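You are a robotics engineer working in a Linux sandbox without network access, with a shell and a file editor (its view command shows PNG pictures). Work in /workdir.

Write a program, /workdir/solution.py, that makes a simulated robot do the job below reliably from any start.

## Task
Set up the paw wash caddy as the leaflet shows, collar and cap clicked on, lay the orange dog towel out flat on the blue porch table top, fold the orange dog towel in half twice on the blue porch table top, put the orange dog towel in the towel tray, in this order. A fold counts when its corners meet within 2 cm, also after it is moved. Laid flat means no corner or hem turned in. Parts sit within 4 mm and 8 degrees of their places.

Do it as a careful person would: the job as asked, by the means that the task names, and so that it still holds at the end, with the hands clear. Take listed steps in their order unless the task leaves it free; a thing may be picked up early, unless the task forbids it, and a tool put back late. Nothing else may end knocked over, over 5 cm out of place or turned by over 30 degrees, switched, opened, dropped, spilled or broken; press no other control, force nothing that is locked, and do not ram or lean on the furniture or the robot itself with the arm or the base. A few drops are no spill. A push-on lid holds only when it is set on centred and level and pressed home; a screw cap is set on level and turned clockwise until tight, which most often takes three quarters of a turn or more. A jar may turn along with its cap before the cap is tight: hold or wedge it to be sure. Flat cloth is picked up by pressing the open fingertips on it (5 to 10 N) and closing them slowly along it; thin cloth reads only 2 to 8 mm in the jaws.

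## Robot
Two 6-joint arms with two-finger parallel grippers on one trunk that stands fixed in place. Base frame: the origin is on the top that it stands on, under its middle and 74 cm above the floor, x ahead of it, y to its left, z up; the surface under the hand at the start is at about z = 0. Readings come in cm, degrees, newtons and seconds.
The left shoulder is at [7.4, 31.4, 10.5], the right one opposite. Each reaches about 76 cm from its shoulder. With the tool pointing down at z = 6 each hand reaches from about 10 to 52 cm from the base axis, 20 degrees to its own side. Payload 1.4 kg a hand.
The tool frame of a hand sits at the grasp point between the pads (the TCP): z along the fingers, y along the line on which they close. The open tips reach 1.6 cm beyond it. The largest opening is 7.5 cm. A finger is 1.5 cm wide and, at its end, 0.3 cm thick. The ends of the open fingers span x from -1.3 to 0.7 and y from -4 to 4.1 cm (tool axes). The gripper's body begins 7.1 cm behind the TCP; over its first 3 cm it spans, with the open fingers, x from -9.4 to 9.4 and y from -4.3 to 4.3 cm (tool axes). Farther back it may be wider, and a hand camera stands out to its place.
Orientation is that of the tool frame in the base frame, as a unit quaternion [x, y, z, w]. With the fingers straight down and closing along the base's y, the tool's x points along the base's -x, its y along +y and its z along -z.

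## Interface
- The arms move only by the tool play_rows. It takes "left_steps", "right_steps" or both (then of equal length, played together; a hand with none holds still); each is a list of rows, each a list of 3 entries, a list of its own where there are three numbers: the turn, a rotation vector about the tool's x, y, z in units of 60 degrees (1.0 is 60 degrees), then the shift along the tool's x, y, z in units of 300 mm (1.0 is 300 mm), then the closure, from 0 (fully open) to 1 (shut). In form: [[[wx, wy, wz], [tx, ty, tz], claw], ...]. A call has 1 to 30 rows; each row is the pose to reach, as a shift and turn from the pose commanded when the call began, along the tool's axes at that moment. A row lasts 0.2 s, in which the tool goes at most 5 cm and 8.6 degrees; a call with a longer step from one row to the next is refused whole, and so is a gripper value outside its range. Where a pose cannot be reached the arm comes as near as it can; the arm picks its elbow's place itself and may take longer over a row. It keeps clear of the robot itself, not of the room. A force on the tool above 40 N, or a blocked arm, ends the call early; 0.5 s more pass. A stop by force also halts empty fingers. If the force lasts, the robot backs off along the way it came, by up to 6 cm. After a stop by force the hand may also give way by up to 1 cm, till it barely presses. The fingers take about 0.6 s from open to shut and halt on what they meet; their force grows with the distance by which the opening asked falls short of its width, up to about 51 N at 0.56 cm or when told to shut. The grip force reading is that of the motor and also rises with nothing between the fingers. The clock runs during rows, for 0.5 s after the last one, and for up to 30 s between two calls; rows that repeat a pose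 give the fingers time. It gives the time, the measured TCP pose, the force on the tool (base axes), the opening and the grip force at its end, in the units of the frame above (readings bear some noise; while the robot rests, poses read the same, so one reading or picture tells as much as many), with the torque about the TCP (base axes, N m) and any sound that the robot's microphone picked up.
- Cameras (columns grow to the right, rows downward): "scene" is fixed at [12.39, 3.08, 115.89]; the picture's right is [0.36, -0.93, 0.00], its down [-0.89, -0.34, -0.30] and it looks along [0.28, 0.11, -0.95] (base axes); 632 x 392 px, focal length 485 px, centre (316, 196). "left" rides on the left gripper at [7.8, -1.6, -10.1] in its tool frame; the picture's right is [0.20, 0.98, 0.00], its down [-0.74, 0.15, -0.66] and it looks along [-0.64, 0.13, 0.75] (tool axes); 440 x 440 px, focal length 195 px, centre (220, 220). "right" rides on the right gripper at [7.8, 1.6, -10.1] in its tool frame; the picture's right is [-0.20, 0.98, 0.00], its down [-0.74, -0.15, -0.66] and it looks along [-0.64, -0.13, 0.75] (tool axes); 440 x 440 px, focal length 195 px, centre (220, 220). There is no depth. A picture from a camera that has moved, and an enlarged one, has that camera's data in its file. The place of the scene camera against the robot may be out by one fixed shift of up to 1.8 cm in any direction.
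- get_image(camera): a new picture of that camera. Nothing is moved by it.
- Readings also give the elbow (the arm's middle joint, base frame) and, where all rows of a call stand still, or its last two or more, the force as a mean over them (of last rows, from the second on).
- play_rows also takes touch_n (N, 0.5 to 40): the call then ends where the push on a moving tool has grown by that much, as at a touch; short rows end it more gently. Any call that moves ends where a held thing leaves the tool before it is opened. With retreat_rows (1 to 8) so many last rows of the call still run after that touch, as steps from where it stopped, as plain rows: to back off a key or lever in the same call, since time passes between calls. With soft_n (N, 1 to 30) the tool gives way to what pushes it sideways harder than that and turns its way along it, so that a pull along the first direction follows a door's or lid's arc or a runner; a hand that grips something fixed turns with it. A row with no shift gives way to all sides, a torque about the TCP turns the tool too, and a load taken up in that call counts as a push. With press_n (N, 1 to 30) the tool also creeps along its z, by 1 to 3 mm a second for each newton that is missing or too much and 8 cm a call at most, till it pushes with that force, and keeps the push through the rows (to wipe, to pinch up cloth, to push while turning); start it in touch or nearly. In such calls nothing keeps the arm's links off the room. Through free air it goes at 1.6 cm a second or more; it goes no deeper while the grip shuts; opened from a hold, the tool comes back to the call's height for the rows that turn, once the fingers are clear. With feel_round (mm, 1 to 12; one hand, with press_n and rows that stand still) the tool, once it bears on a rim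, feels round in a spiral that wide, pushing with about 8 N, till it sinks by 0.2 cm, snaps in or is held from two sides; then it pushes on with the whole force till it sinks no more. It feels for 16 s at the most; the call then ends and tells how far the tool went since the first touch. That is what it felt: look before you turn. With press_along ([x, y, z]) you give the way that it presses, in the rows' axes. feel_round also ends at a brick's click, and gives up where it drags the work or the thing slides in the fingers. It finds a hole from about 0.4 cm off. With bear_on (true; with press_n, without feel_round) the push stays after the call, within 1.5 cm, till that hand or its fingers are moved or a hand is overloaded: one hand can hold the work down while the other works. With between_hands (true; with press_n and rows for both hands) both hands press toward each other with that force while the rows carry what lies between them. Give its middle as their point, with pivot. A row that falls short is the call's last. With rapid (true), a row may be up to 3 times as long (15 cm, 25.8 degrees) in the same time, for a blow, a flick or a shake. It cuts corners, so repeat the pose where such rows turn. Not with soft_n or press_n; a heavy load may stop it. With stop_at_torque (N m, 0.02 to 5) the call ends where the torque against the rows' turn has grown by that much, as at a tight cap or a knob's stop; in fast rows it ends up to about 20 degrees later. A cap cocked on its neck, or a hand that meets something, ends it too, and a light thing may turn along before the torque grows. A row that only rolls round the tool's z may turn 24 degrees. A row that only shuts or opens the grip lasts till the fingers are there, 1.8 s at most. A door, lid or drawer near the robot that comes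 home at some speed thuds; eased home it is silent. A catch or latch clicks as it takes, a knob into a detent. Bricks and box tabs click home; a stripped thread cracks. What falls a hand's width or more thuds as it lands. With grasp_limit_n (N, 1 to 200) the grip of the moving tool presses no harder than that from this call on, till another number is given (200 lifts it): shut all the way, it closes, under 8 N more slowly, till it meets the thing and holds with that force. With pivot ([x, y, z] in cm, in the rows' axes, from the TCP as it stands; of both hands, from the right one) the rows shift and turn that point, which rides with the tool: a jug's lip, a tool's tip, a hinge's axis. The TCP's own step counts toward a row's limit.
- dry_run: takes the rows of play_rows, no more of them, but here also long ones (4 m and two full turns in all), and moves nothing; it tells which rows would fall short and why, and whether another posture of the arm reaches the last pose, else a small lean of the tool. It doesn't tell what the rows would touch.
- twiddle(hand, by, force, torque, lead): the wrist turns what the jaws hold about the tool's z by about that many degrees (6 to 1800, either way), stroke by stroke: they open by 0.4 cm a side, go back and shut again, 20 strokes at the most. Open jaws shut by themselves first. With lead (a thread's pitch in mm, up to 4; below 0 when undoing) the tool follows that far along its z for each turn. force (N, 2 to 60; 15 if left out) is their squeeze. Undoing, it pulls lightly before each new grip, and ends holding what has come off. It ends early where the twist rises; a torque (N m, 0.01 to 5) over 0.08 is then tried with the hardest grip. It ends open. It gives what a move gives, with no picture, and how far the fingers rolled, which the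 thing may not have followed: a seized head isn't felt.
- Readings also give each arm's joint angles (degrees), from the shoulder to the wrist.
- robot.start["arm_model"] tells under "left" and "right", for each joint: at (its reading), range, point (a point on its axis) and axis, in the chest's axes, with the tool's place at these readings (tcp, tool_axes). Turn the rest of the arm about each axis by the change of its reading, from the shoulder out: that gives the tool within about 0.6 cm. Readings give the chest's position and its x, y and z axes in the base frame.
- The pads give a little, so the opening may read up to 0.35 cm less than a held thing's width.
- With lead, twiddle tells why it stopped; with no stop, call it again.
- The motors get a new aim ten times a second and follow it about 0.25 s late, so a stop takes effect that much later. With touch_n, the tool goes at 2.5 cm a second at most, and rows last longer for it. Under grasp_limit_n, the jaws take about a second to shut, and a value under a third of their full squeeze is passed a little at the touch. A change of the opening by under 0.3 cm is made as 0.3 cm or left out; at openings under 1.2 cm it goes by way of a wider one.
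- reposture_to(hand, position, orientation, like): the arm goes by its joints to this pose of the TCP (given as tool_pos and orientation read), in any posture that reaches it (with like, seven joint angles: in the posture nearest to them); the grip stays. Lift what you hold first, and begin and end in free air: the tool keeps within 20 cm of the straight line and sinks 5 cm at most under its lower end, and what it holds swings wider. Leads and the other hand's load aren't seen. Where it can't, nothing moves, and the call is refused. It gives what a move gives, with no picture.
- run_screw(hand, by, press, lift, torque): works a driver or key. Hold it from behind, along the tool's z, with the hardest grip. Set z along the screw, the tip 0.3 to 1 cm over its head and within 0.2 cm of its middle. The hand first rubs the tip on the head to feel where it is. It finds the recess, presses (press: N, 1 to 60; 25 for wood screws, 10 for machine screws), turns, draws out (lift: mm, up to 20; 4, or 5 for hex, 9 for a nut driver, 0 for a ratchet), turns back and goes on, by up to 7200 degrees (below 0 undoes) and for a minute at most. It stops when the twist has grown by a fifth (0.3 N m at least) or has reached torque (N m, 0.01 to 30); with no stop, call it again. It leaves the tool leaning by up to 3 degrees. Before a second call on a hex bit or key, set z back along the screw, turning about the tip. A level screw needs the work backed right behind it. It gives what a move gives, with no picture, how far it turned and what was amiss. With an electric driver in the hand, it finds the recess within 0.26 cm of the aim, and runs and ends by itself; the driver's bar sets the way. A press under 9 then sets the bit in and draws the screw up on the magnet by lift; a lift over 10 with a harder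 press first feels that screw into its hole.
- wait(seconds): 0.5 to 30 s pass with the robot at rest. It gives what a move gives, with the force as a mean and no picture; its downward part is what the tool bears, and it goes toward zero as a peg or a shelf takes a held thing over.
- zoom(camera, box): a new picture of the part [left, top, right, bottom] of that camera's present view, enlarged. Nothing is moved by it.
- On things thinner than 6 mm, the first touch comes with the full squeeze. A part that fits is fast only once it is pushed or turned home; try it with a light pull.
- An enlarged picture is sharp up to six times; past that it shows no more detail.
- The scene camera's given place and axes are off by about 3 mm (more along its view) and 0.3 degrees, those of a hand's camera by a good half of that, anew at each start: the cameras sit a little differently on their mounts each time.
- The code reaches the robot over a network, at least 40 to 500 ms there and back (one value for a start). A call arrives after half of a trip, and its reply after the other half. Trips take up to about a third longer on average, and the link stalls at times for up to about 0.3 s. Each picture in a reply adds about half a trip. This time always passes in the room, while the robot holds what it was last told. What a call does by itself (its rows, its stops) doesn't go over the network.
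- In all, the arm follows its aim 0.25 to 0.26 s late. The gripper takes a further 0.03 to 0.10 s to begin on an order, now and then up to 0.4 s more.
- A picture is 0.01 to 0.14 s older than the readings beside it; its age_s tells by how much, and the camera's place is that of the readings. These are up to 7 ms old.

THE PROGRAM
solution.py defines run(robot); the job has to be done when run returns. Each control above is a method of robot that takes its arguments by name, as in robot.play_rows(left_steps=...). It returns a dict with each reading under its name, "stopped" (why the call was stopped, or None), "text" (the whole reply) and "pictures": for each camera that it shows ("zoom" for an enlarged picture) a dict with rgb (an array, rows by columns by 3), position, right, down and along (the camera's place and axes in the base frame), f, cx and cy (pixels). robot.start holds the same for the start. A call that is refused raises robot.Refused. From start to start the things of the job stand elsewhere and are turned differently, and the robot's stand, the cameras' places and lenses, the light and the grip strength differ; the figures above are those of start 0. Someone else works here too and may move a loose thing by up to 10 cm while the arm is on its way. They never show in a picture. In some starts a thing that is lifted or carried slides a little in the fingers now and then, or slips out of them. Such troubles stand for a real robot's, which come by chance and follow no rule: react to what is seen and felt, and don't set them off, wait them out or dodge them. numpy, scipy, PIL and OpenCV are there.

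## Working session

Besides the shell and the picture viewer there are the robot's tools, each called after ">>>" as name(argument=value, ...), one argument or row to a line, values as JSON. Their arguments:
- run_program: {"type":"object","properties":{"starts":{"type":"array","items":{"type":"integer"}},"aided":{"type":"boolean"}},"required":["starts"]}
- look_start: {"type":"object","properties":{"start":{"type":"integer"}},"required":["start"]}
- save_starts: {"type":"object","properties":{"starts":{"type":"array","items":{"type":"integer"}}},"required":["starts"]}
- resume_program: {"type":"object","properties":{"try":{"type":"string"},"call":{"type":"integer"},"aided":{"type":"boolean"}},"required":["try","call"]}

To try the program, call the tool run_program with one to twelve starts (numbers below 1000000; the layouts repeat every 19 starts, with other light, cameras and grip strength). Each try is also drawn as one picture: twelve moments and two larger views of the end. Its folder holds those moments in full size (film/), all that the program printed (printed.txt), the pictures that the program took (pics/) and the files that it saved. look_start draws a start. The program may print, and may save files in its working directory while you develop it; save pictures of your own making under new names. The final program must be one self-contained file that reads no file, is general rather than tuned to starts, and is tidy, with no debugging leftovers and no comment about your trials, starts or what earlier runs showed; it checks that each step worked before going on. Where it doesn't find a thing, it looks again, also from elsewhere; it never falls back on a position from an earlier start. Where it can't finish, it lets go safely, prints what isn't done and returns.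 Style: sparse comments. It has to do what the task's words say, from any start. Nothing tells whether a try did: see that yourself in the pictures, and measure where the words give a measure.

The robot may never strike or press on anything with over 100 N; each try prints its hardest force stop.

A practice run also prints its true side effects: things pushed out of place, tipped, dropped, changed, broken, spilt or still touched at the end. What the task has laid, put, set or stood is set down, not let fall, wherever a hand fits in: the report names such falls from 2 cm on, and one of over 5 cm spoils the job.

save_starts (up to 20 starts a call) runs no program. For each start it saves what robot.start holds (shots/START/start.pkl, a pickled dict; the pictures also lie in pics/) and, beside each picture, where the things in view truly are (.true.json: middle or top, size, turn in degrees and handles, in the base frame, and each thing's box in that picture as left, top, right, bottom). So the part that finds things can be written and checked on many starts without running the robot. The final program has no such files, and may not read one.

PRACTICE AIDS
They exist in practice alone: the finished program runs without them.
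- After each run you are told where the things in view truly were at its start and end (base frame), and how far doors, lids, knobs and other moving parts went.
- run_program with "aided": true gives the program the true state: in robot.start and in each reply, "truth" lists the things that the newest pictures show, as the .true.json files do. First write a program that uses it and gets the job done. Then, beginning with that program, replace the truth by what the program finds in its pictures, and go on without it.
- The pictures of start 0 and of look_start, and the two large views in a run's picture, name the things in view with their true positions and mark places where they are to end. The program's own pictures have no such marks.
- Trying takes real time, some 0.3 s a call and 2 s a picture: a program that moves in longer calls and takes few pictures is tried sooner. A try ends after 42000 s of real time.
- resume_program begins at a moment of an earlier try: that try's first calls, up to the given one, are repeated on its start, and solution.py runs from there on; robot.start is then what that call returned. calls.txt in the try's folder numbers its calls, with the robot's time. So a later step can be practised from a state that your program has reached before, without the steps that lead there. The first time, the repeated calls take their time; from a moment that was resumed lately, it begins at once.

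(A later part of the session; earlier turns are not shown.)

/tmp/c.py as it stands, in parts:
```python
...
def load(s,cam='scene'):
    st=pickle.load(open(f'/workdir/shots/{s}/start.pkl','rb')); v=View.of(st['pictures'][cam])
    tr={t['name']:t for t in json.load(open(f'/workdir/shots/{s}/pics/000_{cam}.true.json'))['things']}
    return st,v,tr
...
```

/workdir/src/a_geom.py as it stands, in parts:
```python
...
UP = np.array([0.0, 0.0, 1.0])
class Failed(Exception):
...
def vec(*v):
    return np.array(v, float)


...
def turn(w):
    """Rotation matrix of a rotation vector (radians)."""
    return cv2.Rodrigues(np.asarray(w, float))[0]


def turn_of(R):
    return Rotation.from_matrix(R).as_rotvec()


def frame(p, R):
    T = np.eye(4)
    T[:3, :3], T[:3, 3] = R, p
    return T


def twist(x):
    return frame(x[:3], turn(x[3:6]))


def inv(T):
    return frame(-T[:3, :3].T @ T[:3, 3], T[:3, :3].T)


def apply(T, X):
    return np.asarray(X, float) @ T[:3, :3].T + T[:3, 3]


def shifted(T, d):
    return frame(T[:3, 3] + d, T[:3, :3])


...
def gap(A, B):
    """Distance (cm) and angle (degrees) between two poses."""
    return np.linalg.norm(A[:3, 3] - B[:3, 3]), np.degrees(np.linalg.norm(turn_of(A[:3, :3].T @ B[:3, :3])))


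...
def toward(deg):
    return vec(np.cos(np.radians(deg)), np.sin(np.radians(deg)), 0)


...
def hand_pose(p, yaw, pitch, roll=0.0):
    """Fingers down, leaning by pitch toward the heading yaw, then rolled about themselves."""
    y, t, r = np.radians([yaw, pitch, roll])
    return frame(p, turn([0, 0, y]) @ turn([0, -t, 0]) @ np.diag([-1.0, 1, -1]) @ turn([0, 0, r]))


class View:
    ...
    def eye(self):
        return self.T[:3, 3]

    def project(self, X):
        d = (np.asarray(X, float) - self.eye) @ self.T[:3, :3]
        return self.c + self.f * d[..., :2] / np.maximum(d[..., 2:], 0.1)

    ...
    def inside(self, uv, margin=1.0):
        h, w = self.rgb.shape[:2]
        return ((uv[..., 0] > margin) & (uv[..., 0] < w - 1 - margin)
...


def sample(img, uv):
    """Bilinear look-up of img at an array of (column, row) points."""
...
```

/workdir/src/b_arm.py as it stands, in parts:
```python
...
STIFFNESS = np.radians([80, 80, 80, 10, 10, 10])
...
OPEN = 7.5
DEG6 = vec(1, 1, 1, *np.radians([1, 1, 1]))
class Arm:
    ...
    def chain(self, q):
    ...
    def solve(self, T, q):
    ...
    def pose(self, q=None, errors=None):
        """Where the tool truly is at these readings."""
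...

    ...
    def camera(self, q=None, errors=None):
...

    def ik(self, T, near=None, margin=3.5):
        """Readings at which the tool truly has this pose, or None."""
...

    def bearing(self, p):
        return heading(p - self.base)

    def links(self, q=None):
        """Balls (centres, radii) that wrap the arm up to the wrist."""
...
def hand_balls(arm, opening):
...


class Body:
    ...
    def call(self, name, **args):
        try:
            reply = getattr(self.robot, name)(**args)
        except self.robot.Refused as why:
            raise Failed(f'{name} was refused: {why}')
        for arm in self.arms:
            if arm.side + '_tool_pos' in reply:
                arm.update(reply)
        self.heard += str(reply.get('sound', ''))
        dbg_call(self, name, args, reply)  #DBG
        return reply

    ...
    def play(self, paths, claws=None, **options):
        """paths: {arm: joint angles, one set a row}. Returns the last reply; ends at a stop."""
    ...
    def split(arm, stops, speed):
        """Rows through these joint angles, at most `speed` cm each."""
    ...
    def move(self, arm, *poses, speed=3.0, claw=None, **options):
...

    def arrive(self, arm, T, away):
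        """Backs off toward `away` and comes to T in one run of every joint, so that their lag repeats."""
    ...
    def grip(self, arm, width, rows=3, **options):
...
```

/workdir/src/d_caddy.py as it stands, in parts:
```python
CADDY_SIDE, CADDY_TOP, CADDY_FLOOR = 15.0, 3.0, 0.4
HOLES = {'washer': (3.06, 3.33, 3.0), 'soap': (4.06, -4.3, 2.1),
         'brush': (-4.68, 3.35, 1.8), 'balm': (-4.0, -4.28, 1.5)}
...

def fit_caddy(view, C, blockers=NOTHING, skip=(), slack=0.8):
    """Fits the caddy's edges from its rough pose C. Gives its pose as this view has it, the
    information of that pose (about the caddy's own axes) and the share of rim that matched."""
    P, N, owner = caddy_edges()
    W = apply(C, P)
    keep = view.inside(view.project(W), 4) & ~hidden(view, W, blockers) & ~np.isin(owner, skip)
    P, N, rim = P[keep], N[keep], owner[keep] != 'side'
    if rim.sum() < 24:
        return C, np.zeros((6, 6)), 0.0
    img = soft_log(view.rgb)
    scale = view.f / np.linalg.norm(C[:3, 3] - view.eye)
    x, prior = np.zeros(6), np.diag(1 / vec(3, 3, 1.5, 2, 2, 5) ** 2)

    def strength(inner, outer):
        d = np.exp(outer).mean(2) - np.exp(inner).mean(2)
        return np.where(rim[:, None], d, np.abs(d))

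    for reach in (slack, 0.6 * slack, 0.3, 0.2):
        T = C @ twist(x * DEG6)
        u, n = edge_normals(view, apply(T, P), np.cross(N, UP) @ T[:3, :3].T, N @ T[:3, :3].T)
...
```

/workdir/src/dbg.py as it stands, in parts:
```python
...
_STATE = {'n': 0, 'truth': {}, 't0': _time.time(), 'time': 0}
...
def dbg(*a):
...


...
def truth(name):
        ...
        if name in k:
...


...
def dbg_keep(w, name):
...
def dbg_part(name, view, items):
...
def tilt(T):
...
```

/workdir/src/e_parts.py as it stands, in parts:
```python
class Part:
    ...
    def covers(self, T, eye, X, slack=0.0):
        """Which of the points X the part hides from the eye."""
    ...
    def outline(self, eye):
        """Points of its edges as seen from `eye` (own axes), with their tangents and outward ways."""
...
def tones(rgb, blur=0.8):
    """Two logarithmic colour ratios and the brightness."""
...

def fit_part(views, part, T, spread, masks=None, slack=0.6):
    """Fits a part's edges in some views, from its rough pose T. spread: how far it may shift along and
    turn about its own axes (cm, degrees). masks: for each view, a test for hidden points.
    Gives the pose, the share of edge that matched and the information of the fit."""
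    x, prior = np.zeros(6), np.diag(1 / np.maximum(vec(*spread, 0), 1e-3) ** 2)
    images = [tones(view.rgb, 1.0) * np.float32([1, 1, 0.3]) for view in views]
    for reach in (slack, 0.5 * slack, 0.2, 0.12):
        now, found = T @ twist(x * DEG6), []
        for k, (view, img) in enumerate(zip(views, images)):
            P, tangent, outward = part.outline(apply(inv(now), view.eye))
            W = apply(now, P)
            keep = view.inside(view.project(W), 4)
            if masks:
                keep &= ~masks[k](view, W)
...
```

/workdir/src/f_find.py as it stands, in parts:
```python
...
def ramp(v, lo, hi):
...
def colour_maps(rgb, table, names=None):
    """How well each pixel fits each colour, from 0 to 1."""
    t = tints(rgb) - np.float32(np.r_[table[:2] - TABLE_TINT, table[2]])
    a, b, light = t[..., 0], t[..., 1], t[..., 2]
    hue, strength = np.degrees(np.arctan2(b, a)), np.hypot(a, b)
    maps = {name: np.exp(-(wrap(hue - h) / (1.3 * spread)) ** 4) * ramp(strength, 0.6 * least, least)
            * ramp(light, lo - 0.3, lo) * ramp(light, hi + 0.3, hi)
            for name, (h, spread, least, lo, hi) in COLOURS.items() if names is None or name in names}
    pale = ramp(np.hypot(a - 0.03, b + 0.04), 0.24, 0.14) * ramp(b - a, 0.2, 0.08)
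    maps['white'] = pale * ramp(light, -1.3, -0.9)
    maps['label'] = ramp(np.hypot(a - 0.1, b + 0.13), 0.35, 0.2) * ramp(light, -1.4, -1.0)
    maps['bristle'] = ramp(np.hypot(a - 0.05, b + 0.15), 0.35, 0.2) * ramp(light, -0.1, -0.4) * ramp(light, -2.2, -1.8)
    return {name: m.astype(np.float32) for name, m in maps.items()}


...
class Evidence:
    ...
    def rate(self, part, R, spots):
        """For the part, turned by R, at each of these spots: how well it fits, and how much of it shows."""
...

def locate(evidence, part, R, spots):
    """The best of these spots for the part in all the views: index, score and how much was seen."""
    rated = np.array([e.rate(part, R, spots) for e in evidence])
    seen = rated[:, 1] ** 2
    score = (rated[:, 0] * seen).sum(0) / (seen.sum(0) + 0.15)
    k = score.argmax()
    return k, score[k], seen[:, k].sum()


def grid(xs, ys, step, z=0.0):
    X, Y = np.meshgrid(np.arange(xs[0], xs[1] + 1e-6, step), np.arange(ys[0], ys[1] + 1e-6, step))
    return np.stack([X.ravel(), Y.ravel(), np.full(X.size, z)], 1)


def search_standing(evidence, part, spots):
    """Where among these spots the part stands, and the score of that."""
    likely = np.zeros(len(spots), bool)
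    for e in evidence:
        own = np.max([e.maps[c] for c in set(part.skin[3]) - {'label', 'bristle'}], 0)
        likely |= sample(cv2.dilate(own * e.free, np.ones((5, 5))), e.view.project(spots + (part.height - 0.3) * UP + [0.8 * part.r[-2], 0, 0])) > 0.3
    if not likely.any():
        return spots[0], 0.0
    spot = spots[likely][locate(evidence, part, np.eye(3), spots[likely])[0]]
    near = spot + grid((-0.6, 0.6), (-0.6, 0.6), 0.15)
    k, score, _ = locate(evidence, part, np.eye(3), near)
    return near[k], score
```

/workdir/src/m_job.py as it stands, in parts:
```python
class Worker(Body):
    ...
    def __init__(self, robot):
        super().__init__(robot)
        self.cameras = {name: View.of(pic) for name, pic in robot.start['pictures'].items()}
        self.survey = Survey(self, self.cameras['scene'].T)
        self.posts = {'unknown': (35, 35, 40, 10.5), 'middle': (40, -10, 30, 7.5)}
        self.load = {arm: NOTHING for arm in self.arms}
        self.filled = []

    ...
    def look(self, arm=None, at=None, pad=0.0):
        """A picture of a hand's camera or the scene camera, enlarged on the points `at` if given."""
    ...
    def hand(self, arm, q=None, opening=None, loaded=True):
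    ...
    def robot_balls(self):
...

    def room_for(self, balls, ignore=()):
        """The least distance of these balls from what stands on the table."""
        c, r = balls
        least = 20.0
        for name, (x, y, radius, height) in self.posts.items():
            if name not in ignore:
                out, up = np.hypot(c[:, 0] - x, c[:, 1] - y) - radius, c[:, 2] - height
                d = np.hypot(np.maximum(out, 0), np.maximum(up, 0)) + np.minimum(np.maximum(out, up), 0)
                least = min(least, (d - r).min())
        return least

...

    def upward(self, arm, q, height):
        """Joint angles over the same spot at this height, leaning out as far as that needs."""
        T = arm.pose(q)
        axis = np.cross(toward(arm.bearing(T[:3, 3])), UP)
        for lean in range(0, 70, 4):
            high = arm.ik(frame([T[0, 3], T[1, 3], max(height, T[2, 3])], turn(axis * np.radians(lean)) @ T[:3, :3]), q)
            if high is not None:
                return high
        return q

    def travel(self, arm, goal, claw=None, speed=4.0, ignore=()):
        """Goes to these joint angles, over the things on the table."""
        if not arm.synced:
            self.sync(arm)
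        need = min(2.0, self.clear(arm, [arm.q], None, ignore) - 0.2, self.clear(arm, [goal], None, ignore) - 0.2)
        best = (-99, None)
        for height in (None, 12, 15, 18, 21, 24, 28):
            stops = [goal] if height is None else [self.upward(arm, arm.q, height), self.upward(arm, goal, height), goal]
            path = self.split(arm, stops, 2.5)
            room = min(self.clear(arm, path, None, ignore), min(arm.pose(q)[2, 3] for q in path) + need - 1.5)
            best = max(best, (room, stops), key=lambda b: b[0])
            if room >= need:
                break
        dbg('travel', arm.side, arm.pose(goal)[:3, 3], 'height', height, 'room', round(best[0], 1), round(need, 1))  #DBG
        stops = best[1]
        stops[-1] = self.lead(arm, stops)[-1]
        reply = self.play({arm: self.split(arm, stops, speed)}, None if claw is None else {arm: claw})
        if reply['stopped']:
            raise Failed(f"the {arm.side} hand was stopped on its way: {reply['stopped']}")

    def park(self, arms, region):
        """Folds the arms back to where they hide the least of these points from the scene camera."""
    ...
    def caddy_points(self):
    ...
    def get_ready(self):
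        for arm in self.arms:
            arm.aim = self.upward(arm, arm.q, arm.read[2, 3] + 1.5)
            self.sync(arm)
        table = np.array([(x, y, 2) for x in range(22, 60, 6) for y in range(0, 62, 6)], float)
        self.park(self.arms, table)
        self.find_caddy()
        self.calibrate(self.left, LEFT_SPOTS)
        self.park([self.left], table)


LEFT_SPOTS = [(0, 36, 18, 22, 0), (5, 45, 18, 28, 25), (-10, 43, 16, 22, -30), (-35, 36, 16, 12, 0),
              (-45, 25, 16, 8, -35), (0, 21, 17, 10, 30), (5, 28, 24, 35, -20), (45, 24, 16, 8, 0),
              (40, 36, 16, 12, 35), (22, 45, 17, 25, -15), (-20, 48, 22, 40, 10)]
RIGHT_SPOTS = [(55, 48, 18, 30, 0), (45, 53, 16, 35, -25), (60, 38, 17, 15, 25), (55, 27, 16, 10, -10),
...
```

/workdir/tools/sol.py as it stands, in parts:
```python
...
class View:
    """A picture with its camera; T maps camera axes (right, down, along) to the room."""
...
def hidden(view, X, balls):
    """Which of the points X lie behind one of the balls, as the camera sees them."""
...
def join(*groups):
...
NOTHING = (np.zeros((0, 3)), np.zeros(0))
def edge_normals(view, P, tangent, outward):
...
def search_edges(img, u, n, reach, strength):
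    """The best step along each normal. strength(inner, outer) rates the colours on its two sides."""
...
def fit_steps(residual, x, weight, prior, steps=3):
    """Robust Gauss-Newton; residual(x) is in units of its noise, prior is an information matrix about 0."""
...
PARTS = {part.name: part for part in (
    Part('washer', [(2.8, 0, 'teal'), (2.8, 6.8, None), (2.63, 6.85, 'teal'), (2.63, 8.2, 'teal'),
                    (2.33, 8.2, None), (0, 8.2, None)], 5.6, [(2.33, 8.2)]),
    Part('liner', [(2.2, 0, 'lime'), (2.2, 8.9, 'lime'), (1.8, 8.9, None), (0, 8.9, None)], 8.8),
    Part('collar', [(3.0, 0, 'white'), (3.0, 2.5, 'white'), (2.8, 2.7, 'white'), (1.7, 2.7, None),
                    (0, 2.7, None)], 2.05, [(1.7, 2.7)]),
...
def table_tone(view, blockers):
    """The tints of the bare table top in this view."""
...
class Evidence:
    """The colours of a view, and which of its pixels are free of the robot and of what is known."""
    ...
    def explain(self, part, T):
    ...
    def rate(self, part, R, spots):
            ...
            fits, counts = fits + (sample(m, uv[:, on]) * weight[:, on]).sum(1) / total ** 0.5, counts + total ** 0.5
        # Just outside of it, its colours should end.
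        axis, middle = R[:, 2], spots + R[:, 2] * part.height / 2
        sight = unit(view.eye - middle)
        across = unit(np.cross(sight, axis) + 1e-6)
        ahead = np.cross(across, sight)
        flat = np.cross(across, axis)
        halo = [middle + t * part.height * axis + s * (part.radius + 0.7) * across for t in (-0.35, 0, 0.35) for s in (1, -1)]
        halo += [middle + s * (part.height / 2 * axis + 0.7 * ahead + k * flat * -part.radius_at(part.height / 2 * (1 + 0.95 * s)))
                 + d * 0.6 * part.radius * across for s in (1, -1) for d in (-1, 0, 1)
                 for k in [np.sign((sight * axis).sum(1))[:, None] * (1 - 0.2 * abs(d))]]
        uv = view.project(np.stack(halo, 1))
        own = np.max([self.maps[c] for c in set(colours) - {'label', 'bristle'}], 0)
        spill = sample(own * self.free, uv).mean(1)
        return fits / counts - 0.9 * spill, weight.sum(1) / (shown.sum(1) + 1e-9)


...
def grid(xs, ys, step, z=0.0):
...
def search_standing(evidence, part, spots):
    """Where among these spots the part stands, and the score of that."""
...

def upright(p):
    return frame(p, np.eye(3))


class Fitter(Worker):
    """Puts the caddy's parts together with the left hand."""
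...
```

View /workdir/v/a.png

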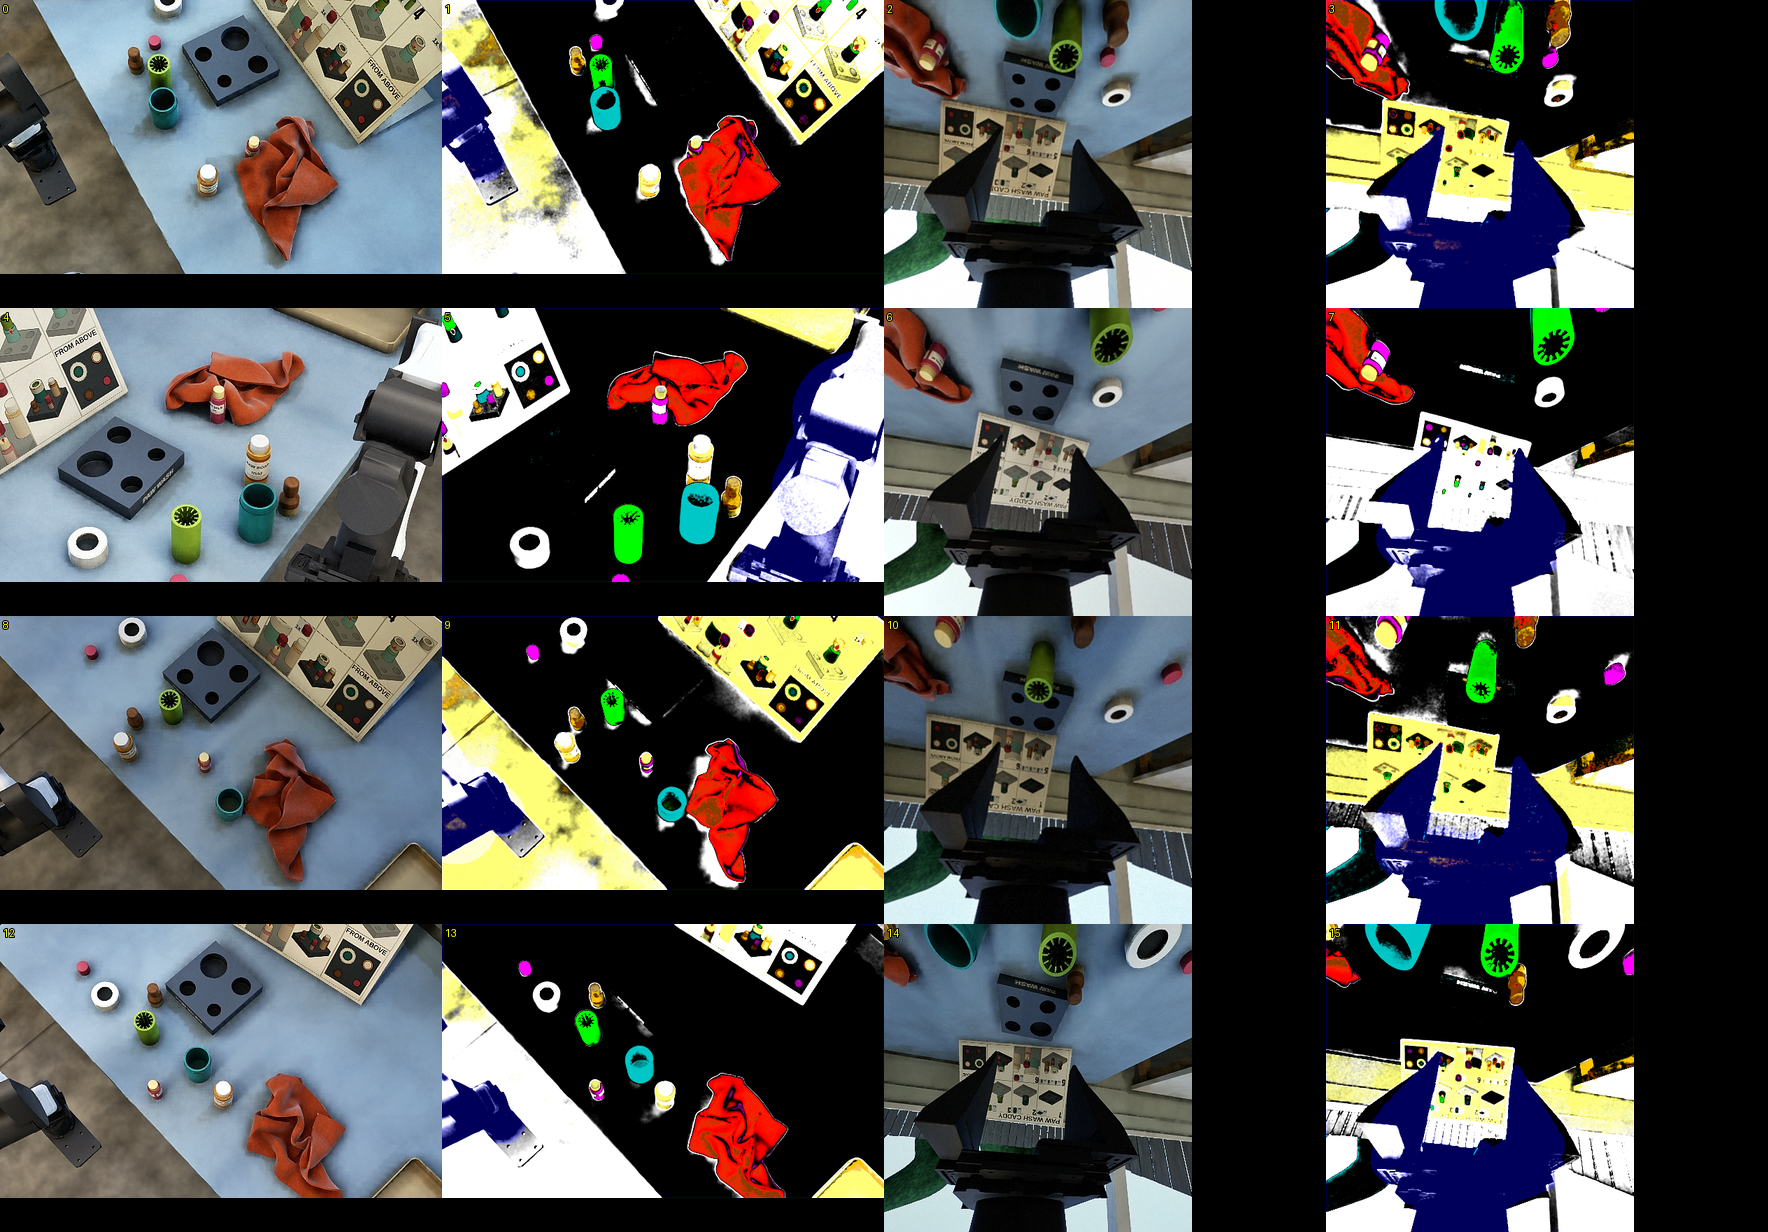

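```bash
cd /workdir && sed -i 's/k \* flat \* -part.radius_at/k * flat * part.radius_at/' src/f_find.py && python3 tools/build.py lib; cat > /tmp/d.py <<'E'
import sys,glob,pickle,json,time; sys.path.insert(0,'/workdir/tools'); sys.path.insert(0,'/tmp')
from sol import *; from mont import mont
for f in sorted(glob.glob('/workdir/runs/011*/d*views.pkl')):
    out,tr,C=pickle.load(open(f,'rb')); V=[(k,View(rgb,T,ff,c),b) for k,rgb,T,ff,c,b in out]
    for kinds in (['zoom'],['hand'],['zoom','hand']):
        E=[Evidence(v,table_tone(v,b),b) for k,v,b in V if k in kinds]; spots=grid((18,62),(-8,72),0.6); line=''
        for n in ['washer','liner','soap','balm','brush','collar','cap']:
            p,s=search_standing(E,PARTS[n],spots[np.linalg.norm(spots-tr[n],axis=1)<2])
            p2,s2=search_standing(E,PARTS[n],spots[np.linalg.norm(spots-tr[n],axis=1)>3.5])
            for e in E: e.explain(PARTS[n],upright(p))
            line+=f' {n} {np.linalg.norm(p-tr[n]):.1f}/{s:.2f}/{s2:.2f}'+(f'@{p2[0]:.0f},{p2[1]:.0f}' if s2>s-.15 else '')
        print(f[23:25],kinds[0][0]+kinds[-1][0],line)
E
python3 /tmp/d.py
```

```text
1256 lines
23 zz  washer 0.2/0.93/0.40 liner 0.1/0.78/0.30 soap 0.1/0.69/0.37 balm 0.1/0.52/0.32 brush 0.3/0.69/0.57@38,-1 collar 0.4/0.82/0.44 cap 0.6/0.90/0.16
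23 hh  washer 0.1/0.48/0.28 liner 0.3/0.68/0.31 soap 0.4/0.60/0.45 balm 0.4/0.69/0.38 brush 0.6/0.64/0.60@40,9 collar 0.4/0.73/0.34 cap 0.7/0.86/0.07
23 zh  washer 0.0/0.93/0.39 liner 0.1/0.76/0.41 soap 0.3/0.66/0.32 balm 0.4/0.63/0.42 brush 0.1/0.69/0.49 collar 0.4/0.79/0.46 cap 0.7/0.90/0.08
29 zz  washer 0.2/0.93/0.35 liner 0.1/0.92/0.36 soap 0.1/0.80/0.37 balm 0.1/0.84/0.32 brush 0.4/0.75/0.38 collar 0.3/0.90/0.31 cap 0.1/0.86/0.03
29 hh  washer 2.0/0.00/0.10@35,34 liner 0.1/0.74/0.31 soap 0.4/0.65/0.45 balm 0.3/0.85/0.39 brush 2.6/0.00/0.41@40,8 collar 0.5/0.94/0.59 cap 0.7/0.18/0.05@48,9
29 zh  washer 0.2/0.93/0.35 liner 0.1/0.93/0.36 soap 0.1/0.79/0.44 balm 0.3/0.88/0.38 brush 0.4/0.75/0.40 collar 0.3/0.94/0.59 cap 0.1/0.86/0.04
31 zz  washer 0.1/0.86/0.27 liner 0.2/0.87/0.13 soap 0.2/0.76/0.36 balm 0.1/0.73/0.42 brush 0.2/0.81/0.50 collar 0.4/0.80/0.49 cap 0.4/0.90/0.25
31 hh  washer 0.4/0.81/0.25 liner 0.4/0.82/0.31 soap 2.7/0.00/0.35@19,57 balm 0.1/0.73/0.29 brush 0.6/0.62/0.53@40,5 collar 0.4/0.64/0.52@31,-8 cap 0.6/0.86/0.10
31 zh  washer 0.3/0.89/0.24 liner 0.3/0.86/0.19 soap 0.2/0.76/0.32 balm 0.1/0.72/0.42 brush 0.4/0.81/0.50 collar 0.5/0.73/0.49 cap 0.7/0.89/0.13
32 zz  washer 0.1/0.93/0.25 liner 0.2/0.86/0.20 soap 0.0/0.65/0.37 balm 0.2/0.67/0.32 brush 0.2/0.84/0.45 collar 0.4/0.88/0.33 cap 0.5/0.90/0.19
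32 hh  washer 0.1/0.87/0.28 liner 0.2/0.70/0.38 soap 0.3/0.66/0.44 balm 1.8/0.00/0.45@18,57 brush 0.0/0.75/0.40 collar 0.7/0.83/0.51 cap 0.7/0.86/0.06
32 zh  washer 0.1/0.95/0.24 liner 0.2/0.87/0.34 soap 0.2/0.69/0.36 balm 0.2/0.67/0.24 brush 0.2/0.85/0.29 collar 0.3/0.90/0.53 cap 0.5/0.92/0.10
```

```bash
cd /workdir && python3 - <<'E'
import re
p='src/f_find.py'; s=open(p).read()
s=s.replace("""    pale = ramp(""","""    if 'wood' in maps:
        maps['wood'] *= 1 - 0.8 * cv2.dilate(cv2.erode(maps['towel'], np.ones((3, 3))), np.ones((5, 5)))
    pale = ramp(""")
a=s.index("def locate("); b=s.index("def grid(")
s=s[:a]+'''def rate_all(evidence, part, R, spots):
    """Scores of the part at these spots over all the views, and how much was seen of it."""
    rated = np.array([e.rate(part, R, spots) for e in evidence])
    seen = rated[:, 1] ** 2
    return (rated[:, 0] * seen).sum(0) / (seen.sum(0) + 0.15), seen.sum(0)


'''+s[b:]
a=s.index("    spot = spots[likely]")
s=s[:a]+'''    spot = spots[likely][rate_all(evidence, part, np.eye(3), spots[likely])[0].argmax()]
    near = spot + grid((-0.9, 0.9), (-0.9, 0.9), 0.15)
    score = rate_all(evidence, part, np.eye(3), near)[0]
    return near[score > score.max() - 0.04].mean(0), score.max()


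def carve(evidence, colour, xs, ys, top):
    """Posts (x, y, radius, height) wherever all views show this colour."""
    ground = grid(xs, ys, 1.5)
    height = np.zeros(len(ground))
    for z in np.arange(0.5, top, 1.0):
        seen = vetoes = 0
        for e in evidence:
            uv = e.view.project(ground + z * UP)
            free = (sample(e.free, uv) > 0.9) & ((ground + z * UP - e.view.eye) @ e.view.T[:3, 2] > 3)
            shows = sample(cv2.morphologyEx(e.maps[colour], cv2.MORPH_CLOSE, np.ones((9, 9))), uv) > 0.3
            seen, vetoes = seen + (free & shows), vetoes + (free & ~shows)
        height[(seen > 0) & (vetoes == 0) & ((height > 0) | (z < 3))] = z + 0.5
    return np.c_[ground[:, :2], np.full(len(ground), 0.7), height][height > 0]
'''
open(p,'w').write(s)

p='src/e_parts.py'; s=open(p).read()
s=s.replace('''def fit_part(views, part, T, spread, masks=None, slack=0.6):
    """Fits a part's edges in some views, from its rough pose T. spread: how far it may shift along and
    turn about its own axes (cm, degrees). masks: for each view, a test for hidden points.
    Gives the pose, the share of edge that matched and the information of the fit."""''','''def fit_part(view, part, T, spread, mask, slack=0.6):
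    """Fits a part's edges from its rough pose T. spread: how far it may shift along its own axes and
    turn about its grip point (cm, degrees). mask tests for hidden points.
    Gives the pose and the share of edge that matched."""''')
a=s.index("    images = [tones")
s=s[:a]+'''    img, centre = tones(view.rgb, 1.0) * np.float32([1, 1, 0.3]), upright(part.grip * UP)

    def moved(x):
        return T @ centre @ twist(x * DEG6) @ inv(centre)

    def residual(x):
        return ((view.project(apply(moved(x), P)) - found) * n).sum(1) / max(0.5, 0.2 * pixels)

    for reach in (slack, 0.5 * slack, 0.2, 0.12):
        now = moved(x)
        P, tangent, outward = part.outline(apply(inv(now), view.eye))
        W = apply(now, P)
        keep = view.inside(view.project(W), 4) & ~mask(view, W)
        if keep.sum() < 12:
            return T, 0.0
        P, W, R = P[keep], W[keep], now[:3, :3]
        u, n = edge_normals(view, W, tangent[keep] @ R.T, outward[keep] @ R.T)
        pixels = reach * view.f / np.linalg.norm(W.mean(0) - view.eye)
        found, power = search_edges(img, u, n, max(2.0, pixels), lambda a, b: np.linalg.norm(a - b, axis=2))
        x, _ = fit_steps(residual, x, np.clip(power / 0.1, 0, 1) / 6, prior)
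    return moved(x), ((np.abs(residual(x)) < 2.5) & (power > 0.04)).mean()
'''
open(p,'w').write(s)

p='src/a_geom.py'; s=open(p).read()
s=s.replace("def twist(x):","def upright(p):\n    return frame(p, np.eye(3))\n\n\ndef twist(x):")
open(p,'w').write(s)

p='src/d_caddy.py'; s=open(p).read()
s=s.replace("15.0, 3.0, 0.4","15.0, 3.0, 0.5")
s=s.replace("def fit_caddy(view, C, blockers=NOTHING, skip=(), slack=0.8):","def fit_caddy(view, C, blockers=NOTHING, skip=(), slack=0.8, spread=(3, 3, 1.5, 2, 2, 5)):")
s=s.replace("1 / vec(3, 3, 1.5, 2, 2, 5) ** 2","1 / vec(*spread) ** 2")
open(p,'w').write(s)

p='src/b_arm.py'; s=open(p).read()
s=s.replace('''    def bearing(self, p):''','''    def jacobian(self, q, point):
        """Shift (cm) and turn (degrees) of a point of the room that rides with the tool, per degree."""
        _, points, axes = self.chain(q + self.errors[6:12])
        stand = self.stand(self.errors)
        axes = axes @ stand[:3, :3].T
        return np.vstack([np.radians(1) * np.cross(axes, point - apply(stand, points)).T, axes.T])

    def strain(self, q, point, force):
        """How far the aim has to lie beyond q for the tool to exert this force at that point."""
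        return self.jacobian(q, point)[:3].T @ force / np.radians(100) / STIFFNESS

    def bearing(self, p):''')
s=s.replace("self.heard += str(reply.get('sound', ''))","self.heard += str(reply.get('sound', ''))\n        if 'click' in reply['text'].lower() or 'thud' in reply['text'].lower(): dbg('SOUND', [l for l in reply['text'].split(chr(10)) if 'click' in l.lower() or 'thud' in l.lower()])  #DBG")
open(p,'w').write(s)

p='src/m_job.py'; s=open(p).read()
s=s.replace("""        self.posts = {'unknown': (35, 35, 40, 10.5), 'middle': (40, -10, 30, 7.5)}
""","""        self.posts = {'unknown': [(45, 15, 26, 10.5), (45, 50, 26, 10.5)], 'towel': (42, -10, 24, 7.5), 'mast': (0, 0, 6, 150)}
        self.tables = {}
""")
a=s.index("    def room_for"); b=s.index("    def upward")
s=s[:a]+'''    def evidence(self, arm=None, at=None, pad=0.0):
        name = 'scene' if arm is None else arm.side
        balls = join(*[b for a in self.arms for b in (self.hand(a, loaded=a is not arm), a.links())])
        if name not in self.tables:
            self.tables[name] = table_tone(self.look(arm), balls)
        return Evidence(self.look(arm, at, pad), self.tables[name], balls)

    def clear(self, arm, path, opening=None, ignore=()):
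        """The least distance of the hand and its load from the things about and from its own shoulder."""
        centres, radii = join(hand_balls(arm, arm.opening if opening is None else opening), self.load[arm])
        posts = np.vstack([post for name, post in self.posts.items() if name not in ignore]
                          + [(*a.base[:2], 6.5, 15) for a in self.arms])
        least = 20.0
        for q in path:
            c = apply(arm.pose(q), centres)
            near = posts[np.hypot(*(posts[:, :2] - c[:, :2].mean(0)).T) < posts[:, 2] + 22]
            if len(near):
                out = np.hypot(c[:, None, 0] - near[:, 0], c[:, None, 1] - near[:, 1]) - near[:, 2]
                up = c[:, None, 2] - near[:, 3]
                d = np.hypot(np.maximum(out, 0), np.maximum(up, 0)) + np.minimum(np.maximum(out, up), 0)
                least = min(least, (d.min(1) - radii).min())
        return least

'''+s[b:]
s=s.replace("room = min(self.clear(arm, path, None, ignore), min(arm.pose(q)[2, 3] for q in path) + need - 1.5)","""low = min(self.hand(arm, q)[0][:, 2].min() for q in path)
            room = min(self.clear(arm, path, None, ignore), need + low - floor)""")
s=s.replace("        best = (-99, None)\n","        floor = min(3.0, *[self.hand(arm, q)[0][:, 2].min() - 0.3 for q in (arm.q, goal)])\n        best = (-99, None)\n")
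s=s.replace("""        table = np.array([(x, y, 2) for x in range(22, 60, 6) for y in range(0, 62, 6)], float)
        self.park(self.arms, table)
""","""        self.park(self.arms, PARTS_AREA)
""").replace("        self.park([self.left], table)\n","")
s=s.replace("LEFT_SPOTS = [","PARTS_AREA = grid((22, 58), (0, 62), 6, 2.0)\nLEFT_SPOTS = [")
s=s.replace("""(5, 45, 18, 28, 25), ""","""(8, 40, 20, 28, 25), """).replace("""(40, 36, 16, 12, 35), (22, 45, 17, 25, -15), (-20, 48, 22, 40, 10)]""","""(35, 34, 17, 15, 35), (20, 42, 17, 22, -15), (-20, 42, 20, 30, 10)]""")
open(p,'w').write(s)
E
cat > src/n_fit.py <<'E'
# For each part: what it goes on, the height of its foot there, and the height at which it enters.
SEATS = {'washer': (None, CADDY_FLOOR, CADDY_TOP), 'liner': ('washer', 0.3, 8.2), 'collar': ('washer', 6.85, 8.2),
         'soap': (None, CADDY_FLOOR, CADDY_TOP), 'brush': (None, CADDY_FLOOR, CADDY_TOP),
         'balm': (None, CADDY_FLOOR, CADDY_TOP), 'cap': ('balm', 5.8, 7.5)}
LIDS = ('collar', 'cap')
SQUEEZE = {'liner': 20, 'cap': 30}


class Fitter(Worker):
    """Puts the caddy's parts together with the left hand."""

    def __init__(self, robot):
        super().__init__(robot)
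        self.places = {}
        self.held = None

    def note(self, name, T):
        part = PARTS[name]
        self.places[name] = T
        self.posts[name] = (T[0, 3], T[1, 3], part.radius, T[2, 3] + part.height)

    def forget(self, name):
        self.places.pop(name, None)
        self.posts.pop(name, None)

    def loose(self):
        return [name for name in PARTS if name not in self.filled and not (self.held and self.held[0] == name)]

    def hold(self, name, grip):
        self.held = name and (name, grip)
        self.load[self.left] = PARTS[name].balls(grip) if name else NOTHING

    def mask(self, *but):
        """A test for points hidden by the robot, the caddy or parts other than these."""
        balls = join(*[b for arm in self.arms for b in (self.hand(arm, loaded=False), arm.links())])
        others = {name: T for name, T in self.places.items() if name not in but}
        if self.held and self.held[0] not in but:
            others[self.held[0]] = self.left.pose() @ self.held[1]

        def test(view, X):
            out = hidden(view, X, balls)
            for name, T in others.items():
                if np.linalg.norm(T[:2, 3] - X[:, :2].mean(0)) < 25:
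                    out |= PARTS[name].covers(T, view.eye, X, 0.15)
            way = view.eye - X
            at = apply(inv(self.caddy), X + way * ((CADDY_TOP - X[:, 2]) / way[:, 2])[:, None])
            return out | (X[:, 2] < CADDY_TOP + 0.1) & (np.abs(at[:, :2]).max(1) < CADDY_SIDE / 2 + 0.3)
        return test

    @staticmethod
    def ends(name, T):
        return apply(T, [(0, 0, 0), (0, 0, PARTS[name].height)])

    def overview(self):
        return [self.evidence(None, grid((20, 58), (y - 19, y + 19), 19, 5.0), 2) for y in (14, 48)]

    def scan(self):
        """Finds every loose part, with the scene camera and the left hand's camera."""
        arm = self.left
        for attempt in range(3):
            self.posts['unknown'] = PARTS_BLANKET
            views = []
            for bearing, radius in ((-32, 30), (0, 27), (35, 30), (0, 40)):
                bearing += (0, 14, -14)[attempt]
                self.travel(arm, arm.ik(hand_pose(arm.base + radius * toward(bearing) + 23 * UP, bearing, 30)))
                views.append(self.evidence(arm))
            self.park([arm], PARTS_AREA)
            views += self.overview()
            for name in self.filled:
                for e in views:
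                    e.explain(PARTS[name], self.places[name])
            spots = grid((18, 62), (-12, 72), 0.6)
            spots = spots[np.abs(apply(inv(self.caddy), spots)[:, :2]).max(1) > CADDY_SIDE / 2 + 0.5]
            missing = []
            for name in self.loose():
                self.forget(name)
                spot, score = search_standing(views, PARTS[name], spots)
                dbg('scan', name, spot, round(score, 2))  #DBG
                if score < 0.55 - 0.04 * attempt:
                    missing.append(name)
                    continue
                self.note(name, upright(spot))
                for e in views:
                    e.explain(PARTS[name], self.places[name])
            self.posts['towel'] = carve(views, 'towel', (20, 64), (-26, 30), 8)
            self.posts['caddy'] = np.c_[apply(self.caddy, grid((-6, 6), (-6, 6), 2))[:, :2], [(1.8, CADDY_TOP)] * 49]
            if not missing:
                del self.posts['unknown']
                return
        raise Failed('not found: ' + ', '.join(missing))

    def seat(self, name):
        """Where a part's foot is to end, and the height at which it enters."""
        base, depth, rim = SEATS[name]
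        if base is None:
            return apply(self.caddy, HOLES[name][:2] + (depth,)), rim
        return apply(self.places[base], depth * UP), self.places[base][2, 3] + rim

    @staticmethod
    def span(name):
        return min(OPEN, 2 * PARTS[name].radius + 1.8)

    def grasps(self, name, foot, pitch, lift, ignore, lean=0):
        """Ways for the hand to hold a part that stands at `foot`, best first: (rating, yaw)."""
        arm, out = self.left, []
        for swing in range(-100, 101, 10):
            yaw = arm.bearing(foot) + swing
            T = hand_pose(foot + PARTS[name].grip * UP, yaw, pitch)
            q = arm.ik(T, margin=6)
            high = None if q is None else arm.ik(hand_pose(T[:3, 3] + lift * UP, yaw, pitch - lean), q, margin=5)
            if high is not None:
                path = [q, (q + high) / 2, high]
                room = self.clear(arm, path, self.span(name), ignore + ['towel'])
                room = min(room, self.clear(arm, path, self.span(name), ignore) + 1.0)
                out.append((min(room, 1.5) - 3 * max(0, 0.5 - room) - 0.006 * abs(swing), yaw))
        return sorted(out, reverse=True)

    def ways_in(self, name, pitch):
        foot, rim = self.seat(name)
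        base = [SEATS[name][0], 'liner'] if SEATS[name][0] else []
        return self.grasps(name, foot, pitch, rim - foot[2] + 2.5, [name] + base, 12 if name in LIDS else 7)

    def plan(self, name):
        """The pitch and heading of the hand for taking a part, so that it can also set it in."""
        options = []
        for pitch in (20, 24, 28, 32, 36, 40):
            take = self.grasps(name, self.places[name][:3, 3], pitch, 5, [name])
            put = self.ways_in(name, pitch)
            if take and put:
                options.append((take[0][0] + put[0][0] - 0.02 * pitch, pitch, take[0][1]))
        if not options:
            raise Failed(f'the {name} is out of reach')
        dbg('plan', name, np.array(max(options)))  #DBG
        return max(options)[1:]

    def sight_part(self, name, reach=0.0):
        """Looks at a part on the table with the hand's camera. Notes its pose and tells if it is there."""
        part, T = PARTS[name], self.places[name]
        e = self.evidence(self.left, self.ends(name, T), part.radius + 1 + reach)
        if reach:
            for other, place in self.places.items():
                if other != name and np.linalg.norm(place[:2, 3] - e.view.eye[:2]) < np.linalg.norm(T[:2, 3] - e.view.eye[:2]):
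                    e.explain(PARTS[other], place)
            T = upright(search_standing([e], part, T[:3, 3] + grid((-reach, reach), (-reach, reach), 0.3))[0])
        T, matched = fit_part(e.view, part, T, (1, 1, 0.05, 0.01, 0.01), self.mask(name))
        score = rate_all([e], part, np.eye(3), T[None, :3, 3])[0][0]
        dbg('see', name, T[:3, 3] - self.places[name][:3, 3], round(matched, 2), round(score, 2))  #DBG
        dbg_part('see_' + name, e.view, [(part, T)])  #DBG
        if matched < 0.45 or score < 0.25:
            return False
        self.note(name, T)
        return True

    def sight_held(self, e=None):
        """Fits the held part anew, as it may have slid or swung in the fingers. Tells if it is still held."""
        arm, (name, grip) = self.left, self.held
        part, T = PARTS[name], arm.pose() @ grip
        if arm.opening < part.width - 1.0:
            return False
        e = e or self.evidence(arm, self.ends(name, T), part.radius + 2)
        centre, guesses = apply(T, part.grip * UP), []
        slides = grid((-1.5, 1.5), (-2.4, 2.4), 0.3)[:, [0, 2, 1]]
        for swing in range(-42, 43, 3):
            R = T[:3, :3] @ turn([0, np.radians(swing), 0])
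            spots = centre + (slides - part.grip * UP) @ R.T
            score = rate_all([e], part, R, spots)[0] - 0.01 * np.linalg.norm(slides, axis=1) - 0.001 * abs(swing)
            guesses.append((score.max(), frame(spots[score.argmax()], R)))
        fits = [fit_part(e.view, part, G, (0.4, 0.1, 0.4, 1, 4), self.mask(name), 0.5)
                for G in (T, max(guesses, key=lambda g: g[0])[1])]
        now, matched = fits[1] if fits[1][1] > fits[0][1] + 0.08 else fits[0]
        D = inv(T) @ now  #DBG
        dbg('held', name, D[:3, 3], tilt(D), np.array([f[1] for f in fits]), 'true', dbg_off(self, name, now))  #DBG
        dbg_part('held_' + name, e.view, [(part, now)])  #DBG
        self.hold(name, inv(arm.pose()) @ now)
        return True

    def take(self, name):
        """Takes a standing part and lifts it. Tells if that worked."""
        arm, part = self.left, PARTS[name]
        pitch, yaw = self.plan(name)

        def grasp(above=0.0):
            return hand_pose(self.places[name][:3, 3] * [1, 1, 0] + (part.grip + above) * UP, yaw, pitch)

        above = min(5.0, part.height - part.grip + 3.2)
        self.travel(arm, arm.ik(grasp(above), margin=2), 1 - self.span(name) / OPEN)
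        if not self.sight_part(name, 1.5):
            return False
        self.move(arm, grasp(above), grasp(1.0), speed=1.5)
        for attempt in range(3):
            self.arrive(arm, grasp(), UP)
            if not self.sight_part(name):
                return False
            off = apply(inv(grasp()), arm.pose()[:3, 3])
            dbg('at grasp', off, gap(arm.pose(), grasp())[1])  #DBG
            if abs(off[1]) < 0.2 and np.linalg.norm(off) < 0.35:
                break
        self.grip(arm, 0, 1, grasp_limit_n=SQUEEZE.get(name, 40))
        dbg('grip', arm.opening, part.width, _STATE['reply']['left_gripper_force'])  #DBG
        if abs(arm.opening - part.width) > 0.9:
            return False
        self.sight_part(name)
        self.hold(name, inv(arm.pose()) @ frame(self.places[name][:3, 3], turn([0, 0, np.radians(yaw)])))
        self.forget(name)
        self.sight_held()  #DBG
        self.move(arm, shifted(arm.pose(), 3 * UP), speed=1.5)
        return self.sight_held()

    def aim_at(self, name):
        """One look at the held part and its seat. Gives the seat as the hand's camera has it."""
        arm, base = self.left, SEATS[name][0]
        foot, rim = self.seat(name)
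        T = arm.pose() @ self.held[1]
        if not self.sight_held():
            raise Failed(f'the {name} slipped out of the fingers')
        if base is None:
            view = self.look(arm, self.caddy_points(), 1)
            blockers = join(self.robot_balls(), *[PARTS[n].balls(T) for n, T in self.places.items()])
            C, _, matched = fit_caddy(view, self.caddy, blockers, self.filled, spread=(0.6, 0.6, 0.3, 0.5, 0.5, 1))
            seen = apply(C, HOLES[name][:2] + (CADDY_TOP,))
            dbg_part('caddy', view, [(None, C)])  #DBG
        else:
            view = self.look(arm, self.ends(base, self.places[base]), PARTS[base].radius + 1)
            B, matched = fit_part(view, PARTS[base], self.places[base], (0.5, 0.5, 0.12, 0.3, 0.3), self.mask(base))
            seen = apply(B, SEATS[name][2] * UP)
            dbg_part('base', view, [(PARTS[base], B)])  #DBG
        dbg('seat', seen - [foot[0], foot[1], rim], round(matched, 2))  #DBG
        return seen

    def put(self, name):
        arm, part = self.left, PARTS[name]
        foot, rim = self.seat(name)
        mouth, depth = vec(foot[0], foot[1], rim), rim - foot[2]
        pitch = np.degrees(np.arccos(-self.held[1][2, 2]))
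        yaw = self.ways_in(name, pitch)[0][1]
        ahead = toward(yaw)
        lean = 6.0 if name in LIDS else -7.0

        def tool(height, forward=0.0, lean=0.0):
            """The hand's pose for the part's foot at this height over the mouth, its foot swung ahead by lean."""
            R = turn([0, 0, np.radians(yaw)]) @ turn([0, -np.radians(lean), 0])
            return frame(mouth + height * UP + forward * ahead, R) @ inv(self.held[1])

        def offset():
            off = (arm.pose() @ self.held[1])[:3, 3] - mouth
            return vec(off @ ahead, off @ np.cross(UP, ahead), off[2])

        dip = part.radius * np.sin(np.radians(abs(lean)))
        start = 1.2 * (name == 'collar') + 0.7 + dip
        self.travel(arm, arm.ik(tool(start + 1.2, -0.15, lean), margin=2))
        mouth = self.aim_at(name)
        for attempt in range(4):
            self.arrive(arm, tool(start, -0.15, lean), UP)
            mouth = self.aim_at(name)
            dbg('hover', offset(), tilt(arm.pose() @ self.held[1]))  #DBG
            if abs(offset()[0] + 0.15) < 0.15 and abs(offset()[1]) < 0.1:
                break
        for poses in ([tool(0, -0.15, lean)], [tool(-0.25, 0.05, lean / 2), tool(-0.5, 0.05)], [tool(-min(1.2, depth))], [tool(-depth - 0.1)]):
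            self.move(arm, *poses, speed=0.6)
            dbg('in', offset(), tilt(arm.pose() @ self.held[1]), arm.aim - arm.q)  #DBG
        self.sight_held()
        dbg('in', offset(), tilt(arm.pose() @ self.held[1]), 'want', -depth)  #DBG
        if name in LIDS:
            self.press(tool(-depth), mouth)
            dbg('in', offset(), tilt(arm.pose() @ self.held[1]), 'want', -depth)  #DBG
        T = arm.pose() @ self.held[1]
        self.grip(arm, self.span(name), 3)
        self.hold(None, None)
        self.note(name, upright([T[0, 3], T[1, 3], foot[2]]))
        self.filled.append(name)
        self.move(arm, shifted(arm.pose(), (part.height - part.grip + 3) * UP), speed=1.5)

    def press(self, T, point):
        """Presses straight down at a point, ever harder, till something clicks."""
        arm = self.left
        self.heard, trim = '', 0
        rest = arm.aim.copy()
        T = arm.pose()
        for force in (4, 8, 12, 16, 20, 24, 28, 32):
            now = arm.pose()
            off = np.r_[(T[:3, 3] - now[:3, 3]) * [1, 1, 0], np.degrees(turn_of(T[:3, :3] @ now[:3, :3].T))]
            trim = trim + 0.5 * np.linalg.solve(arm.jacobian(arm.q, now[:3, 3]), off)
            aim = rest + trim + arm.strain(arm.q, point, -force * UP)
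            reply = self.play({arm: self.split(arm, [aim], 1.0)})
            dbg('press', force, arm.pose()[:3, 3] - T[:3, 3], gap(T, arm.pose())[1], arm.force, arm.aim - arm.q, self.heard)  #DBG
            if 'click' in reply['text'].lower() or reply['stopped']:
                break
        self.play({arm: self.split(arm, [arm.q.copy()], 1.5)})
E
sed -i "s/^PARTS_AREA = /PARTS_BLANKET = [(45, 15, 26, 10.5), (45, 50, 26, 10.5)]\nPARTS_AREA = /; s/'unknown': \[(45, 15, 26, 10.5), (45, 50, 26, 10.5)\]/'unknown': PARTS_BLANKET/" src/m_job.py
cat >> src/dbg.py <<'E'


def dbg_off(w, name, T):
    t, c = truth({'balm': 'balm stick'}.get(name, name)), truth('caddy')
    if t is None or c is None:
        return None
    return apply(inv(w.caddy), apply(T, PARTS[name].height / 2 * UP)) - (np.array(t['centre']) - np.array(c['centre']) * [1, 1, 0])
E
cat > /tmp/exp.py <<'E'
def run(robot):
    w=Fitter(robot); w.get_ready(); w.scan()
    dbg_keep(w,'ready')
    for n in ['washer','liner','collar','soap','brush','balm','cap']:
        if not w.take(n): print('take failed',n); return
        dbg_keep(w,'took'+n); w.put(n); dbg_keep(w,n)
E
python3 tools/build.py /tmp/exp.py
```

```text
1423 lines
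```

>>> run_program(
  starts=[2],
  aided=true,
)

```text
start 2: the program ran to its end; ended at 160 s after 106 calls; force stops 0; side effects: none; picture: runs/012_start2/film.png
truly, at the start (base frame, cm): paw washer middle [25.9, 12.1, 4.1], turned 2.0 degrees; paw soap middle [31.5, 32.7, 5.0], turned 131.0 degrees; paw balm stick middle [37.3, 16.5, 3.8], turned 30.0 degrees; mud brush middle [45.9, 17.1, 3.5], turned 145.0 degrees; bristle liner middle [24.3, 31.6, 4.5], turned 85.0 degrees; splash collar middle [53.5, 45.2, 1.4], turned 125.0 degrees; balm cap middle [40.5, 58.3, 1.1], turned -74.0 degrees; orange dog towel middle [39.3, -4.0, 2.3], its own corners [[42.2, -6.6, 0.4], [51.3, -1.4, 0.3], [44.8, -5.9, 2.0], [25.8, -17.2, 1.2]], 27% lying open; blue porch table top top [57.5, 0.0, 0.0], turned -180.0 degrees; tray top [40.0, -35.0, 0.4], turned -90.0 degrees; towel tray middle [40.0, -35.0, 1.5], turned -90.0 degrees; paw wash caddy middle [50.0, 29.5, 1.5], turned -90.0 degrees
truly, at the end (base frame, cm): paw washer middle [53.5, 33.6, 5.2], turned 50.0 degrees; paw soap middle [31.5, 32.7, 5.0], turned 131.0 degrees; paw balm stick middle [37.3, 16.5, 3.8], turned 30.0 degrees; mud brush middle [45.9, 17.1, 3.5], turned 145.0 degrees; bristle liner middle [46.7, 44.7, 2.2], turned 91.0 degrees; splash collar middle [54.1, 45.8, 1.4], turned 119.0 degrees; balm cap middle [40.5, 58.3, 1.1], turned -74.0 degrees; orange dog towel middle [39.3, -4.0, 2.3], its own corners [[42.2, -6.6, 0.4], [51.3, -1.4, 0.3], [44.8, -5.9, 2.0], [25.8, -17.2, 1.2]], 27% lying open; blue porch table top top [57.5, 0.0, 0.0], turned -180.0 degrees; tray top [40.0, -35.0, 0.4], turned -90.0 degrees; paw wash caddy middle [50.0, 29.5,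 1.5], turned -90.0 degrees; towel tray middle [40.0, -35.0, 1.5], turned -90.0 degrees; leaflet middle [81.0, 24.6, 13.3], turned -97.0 degrees
take failed collar
```

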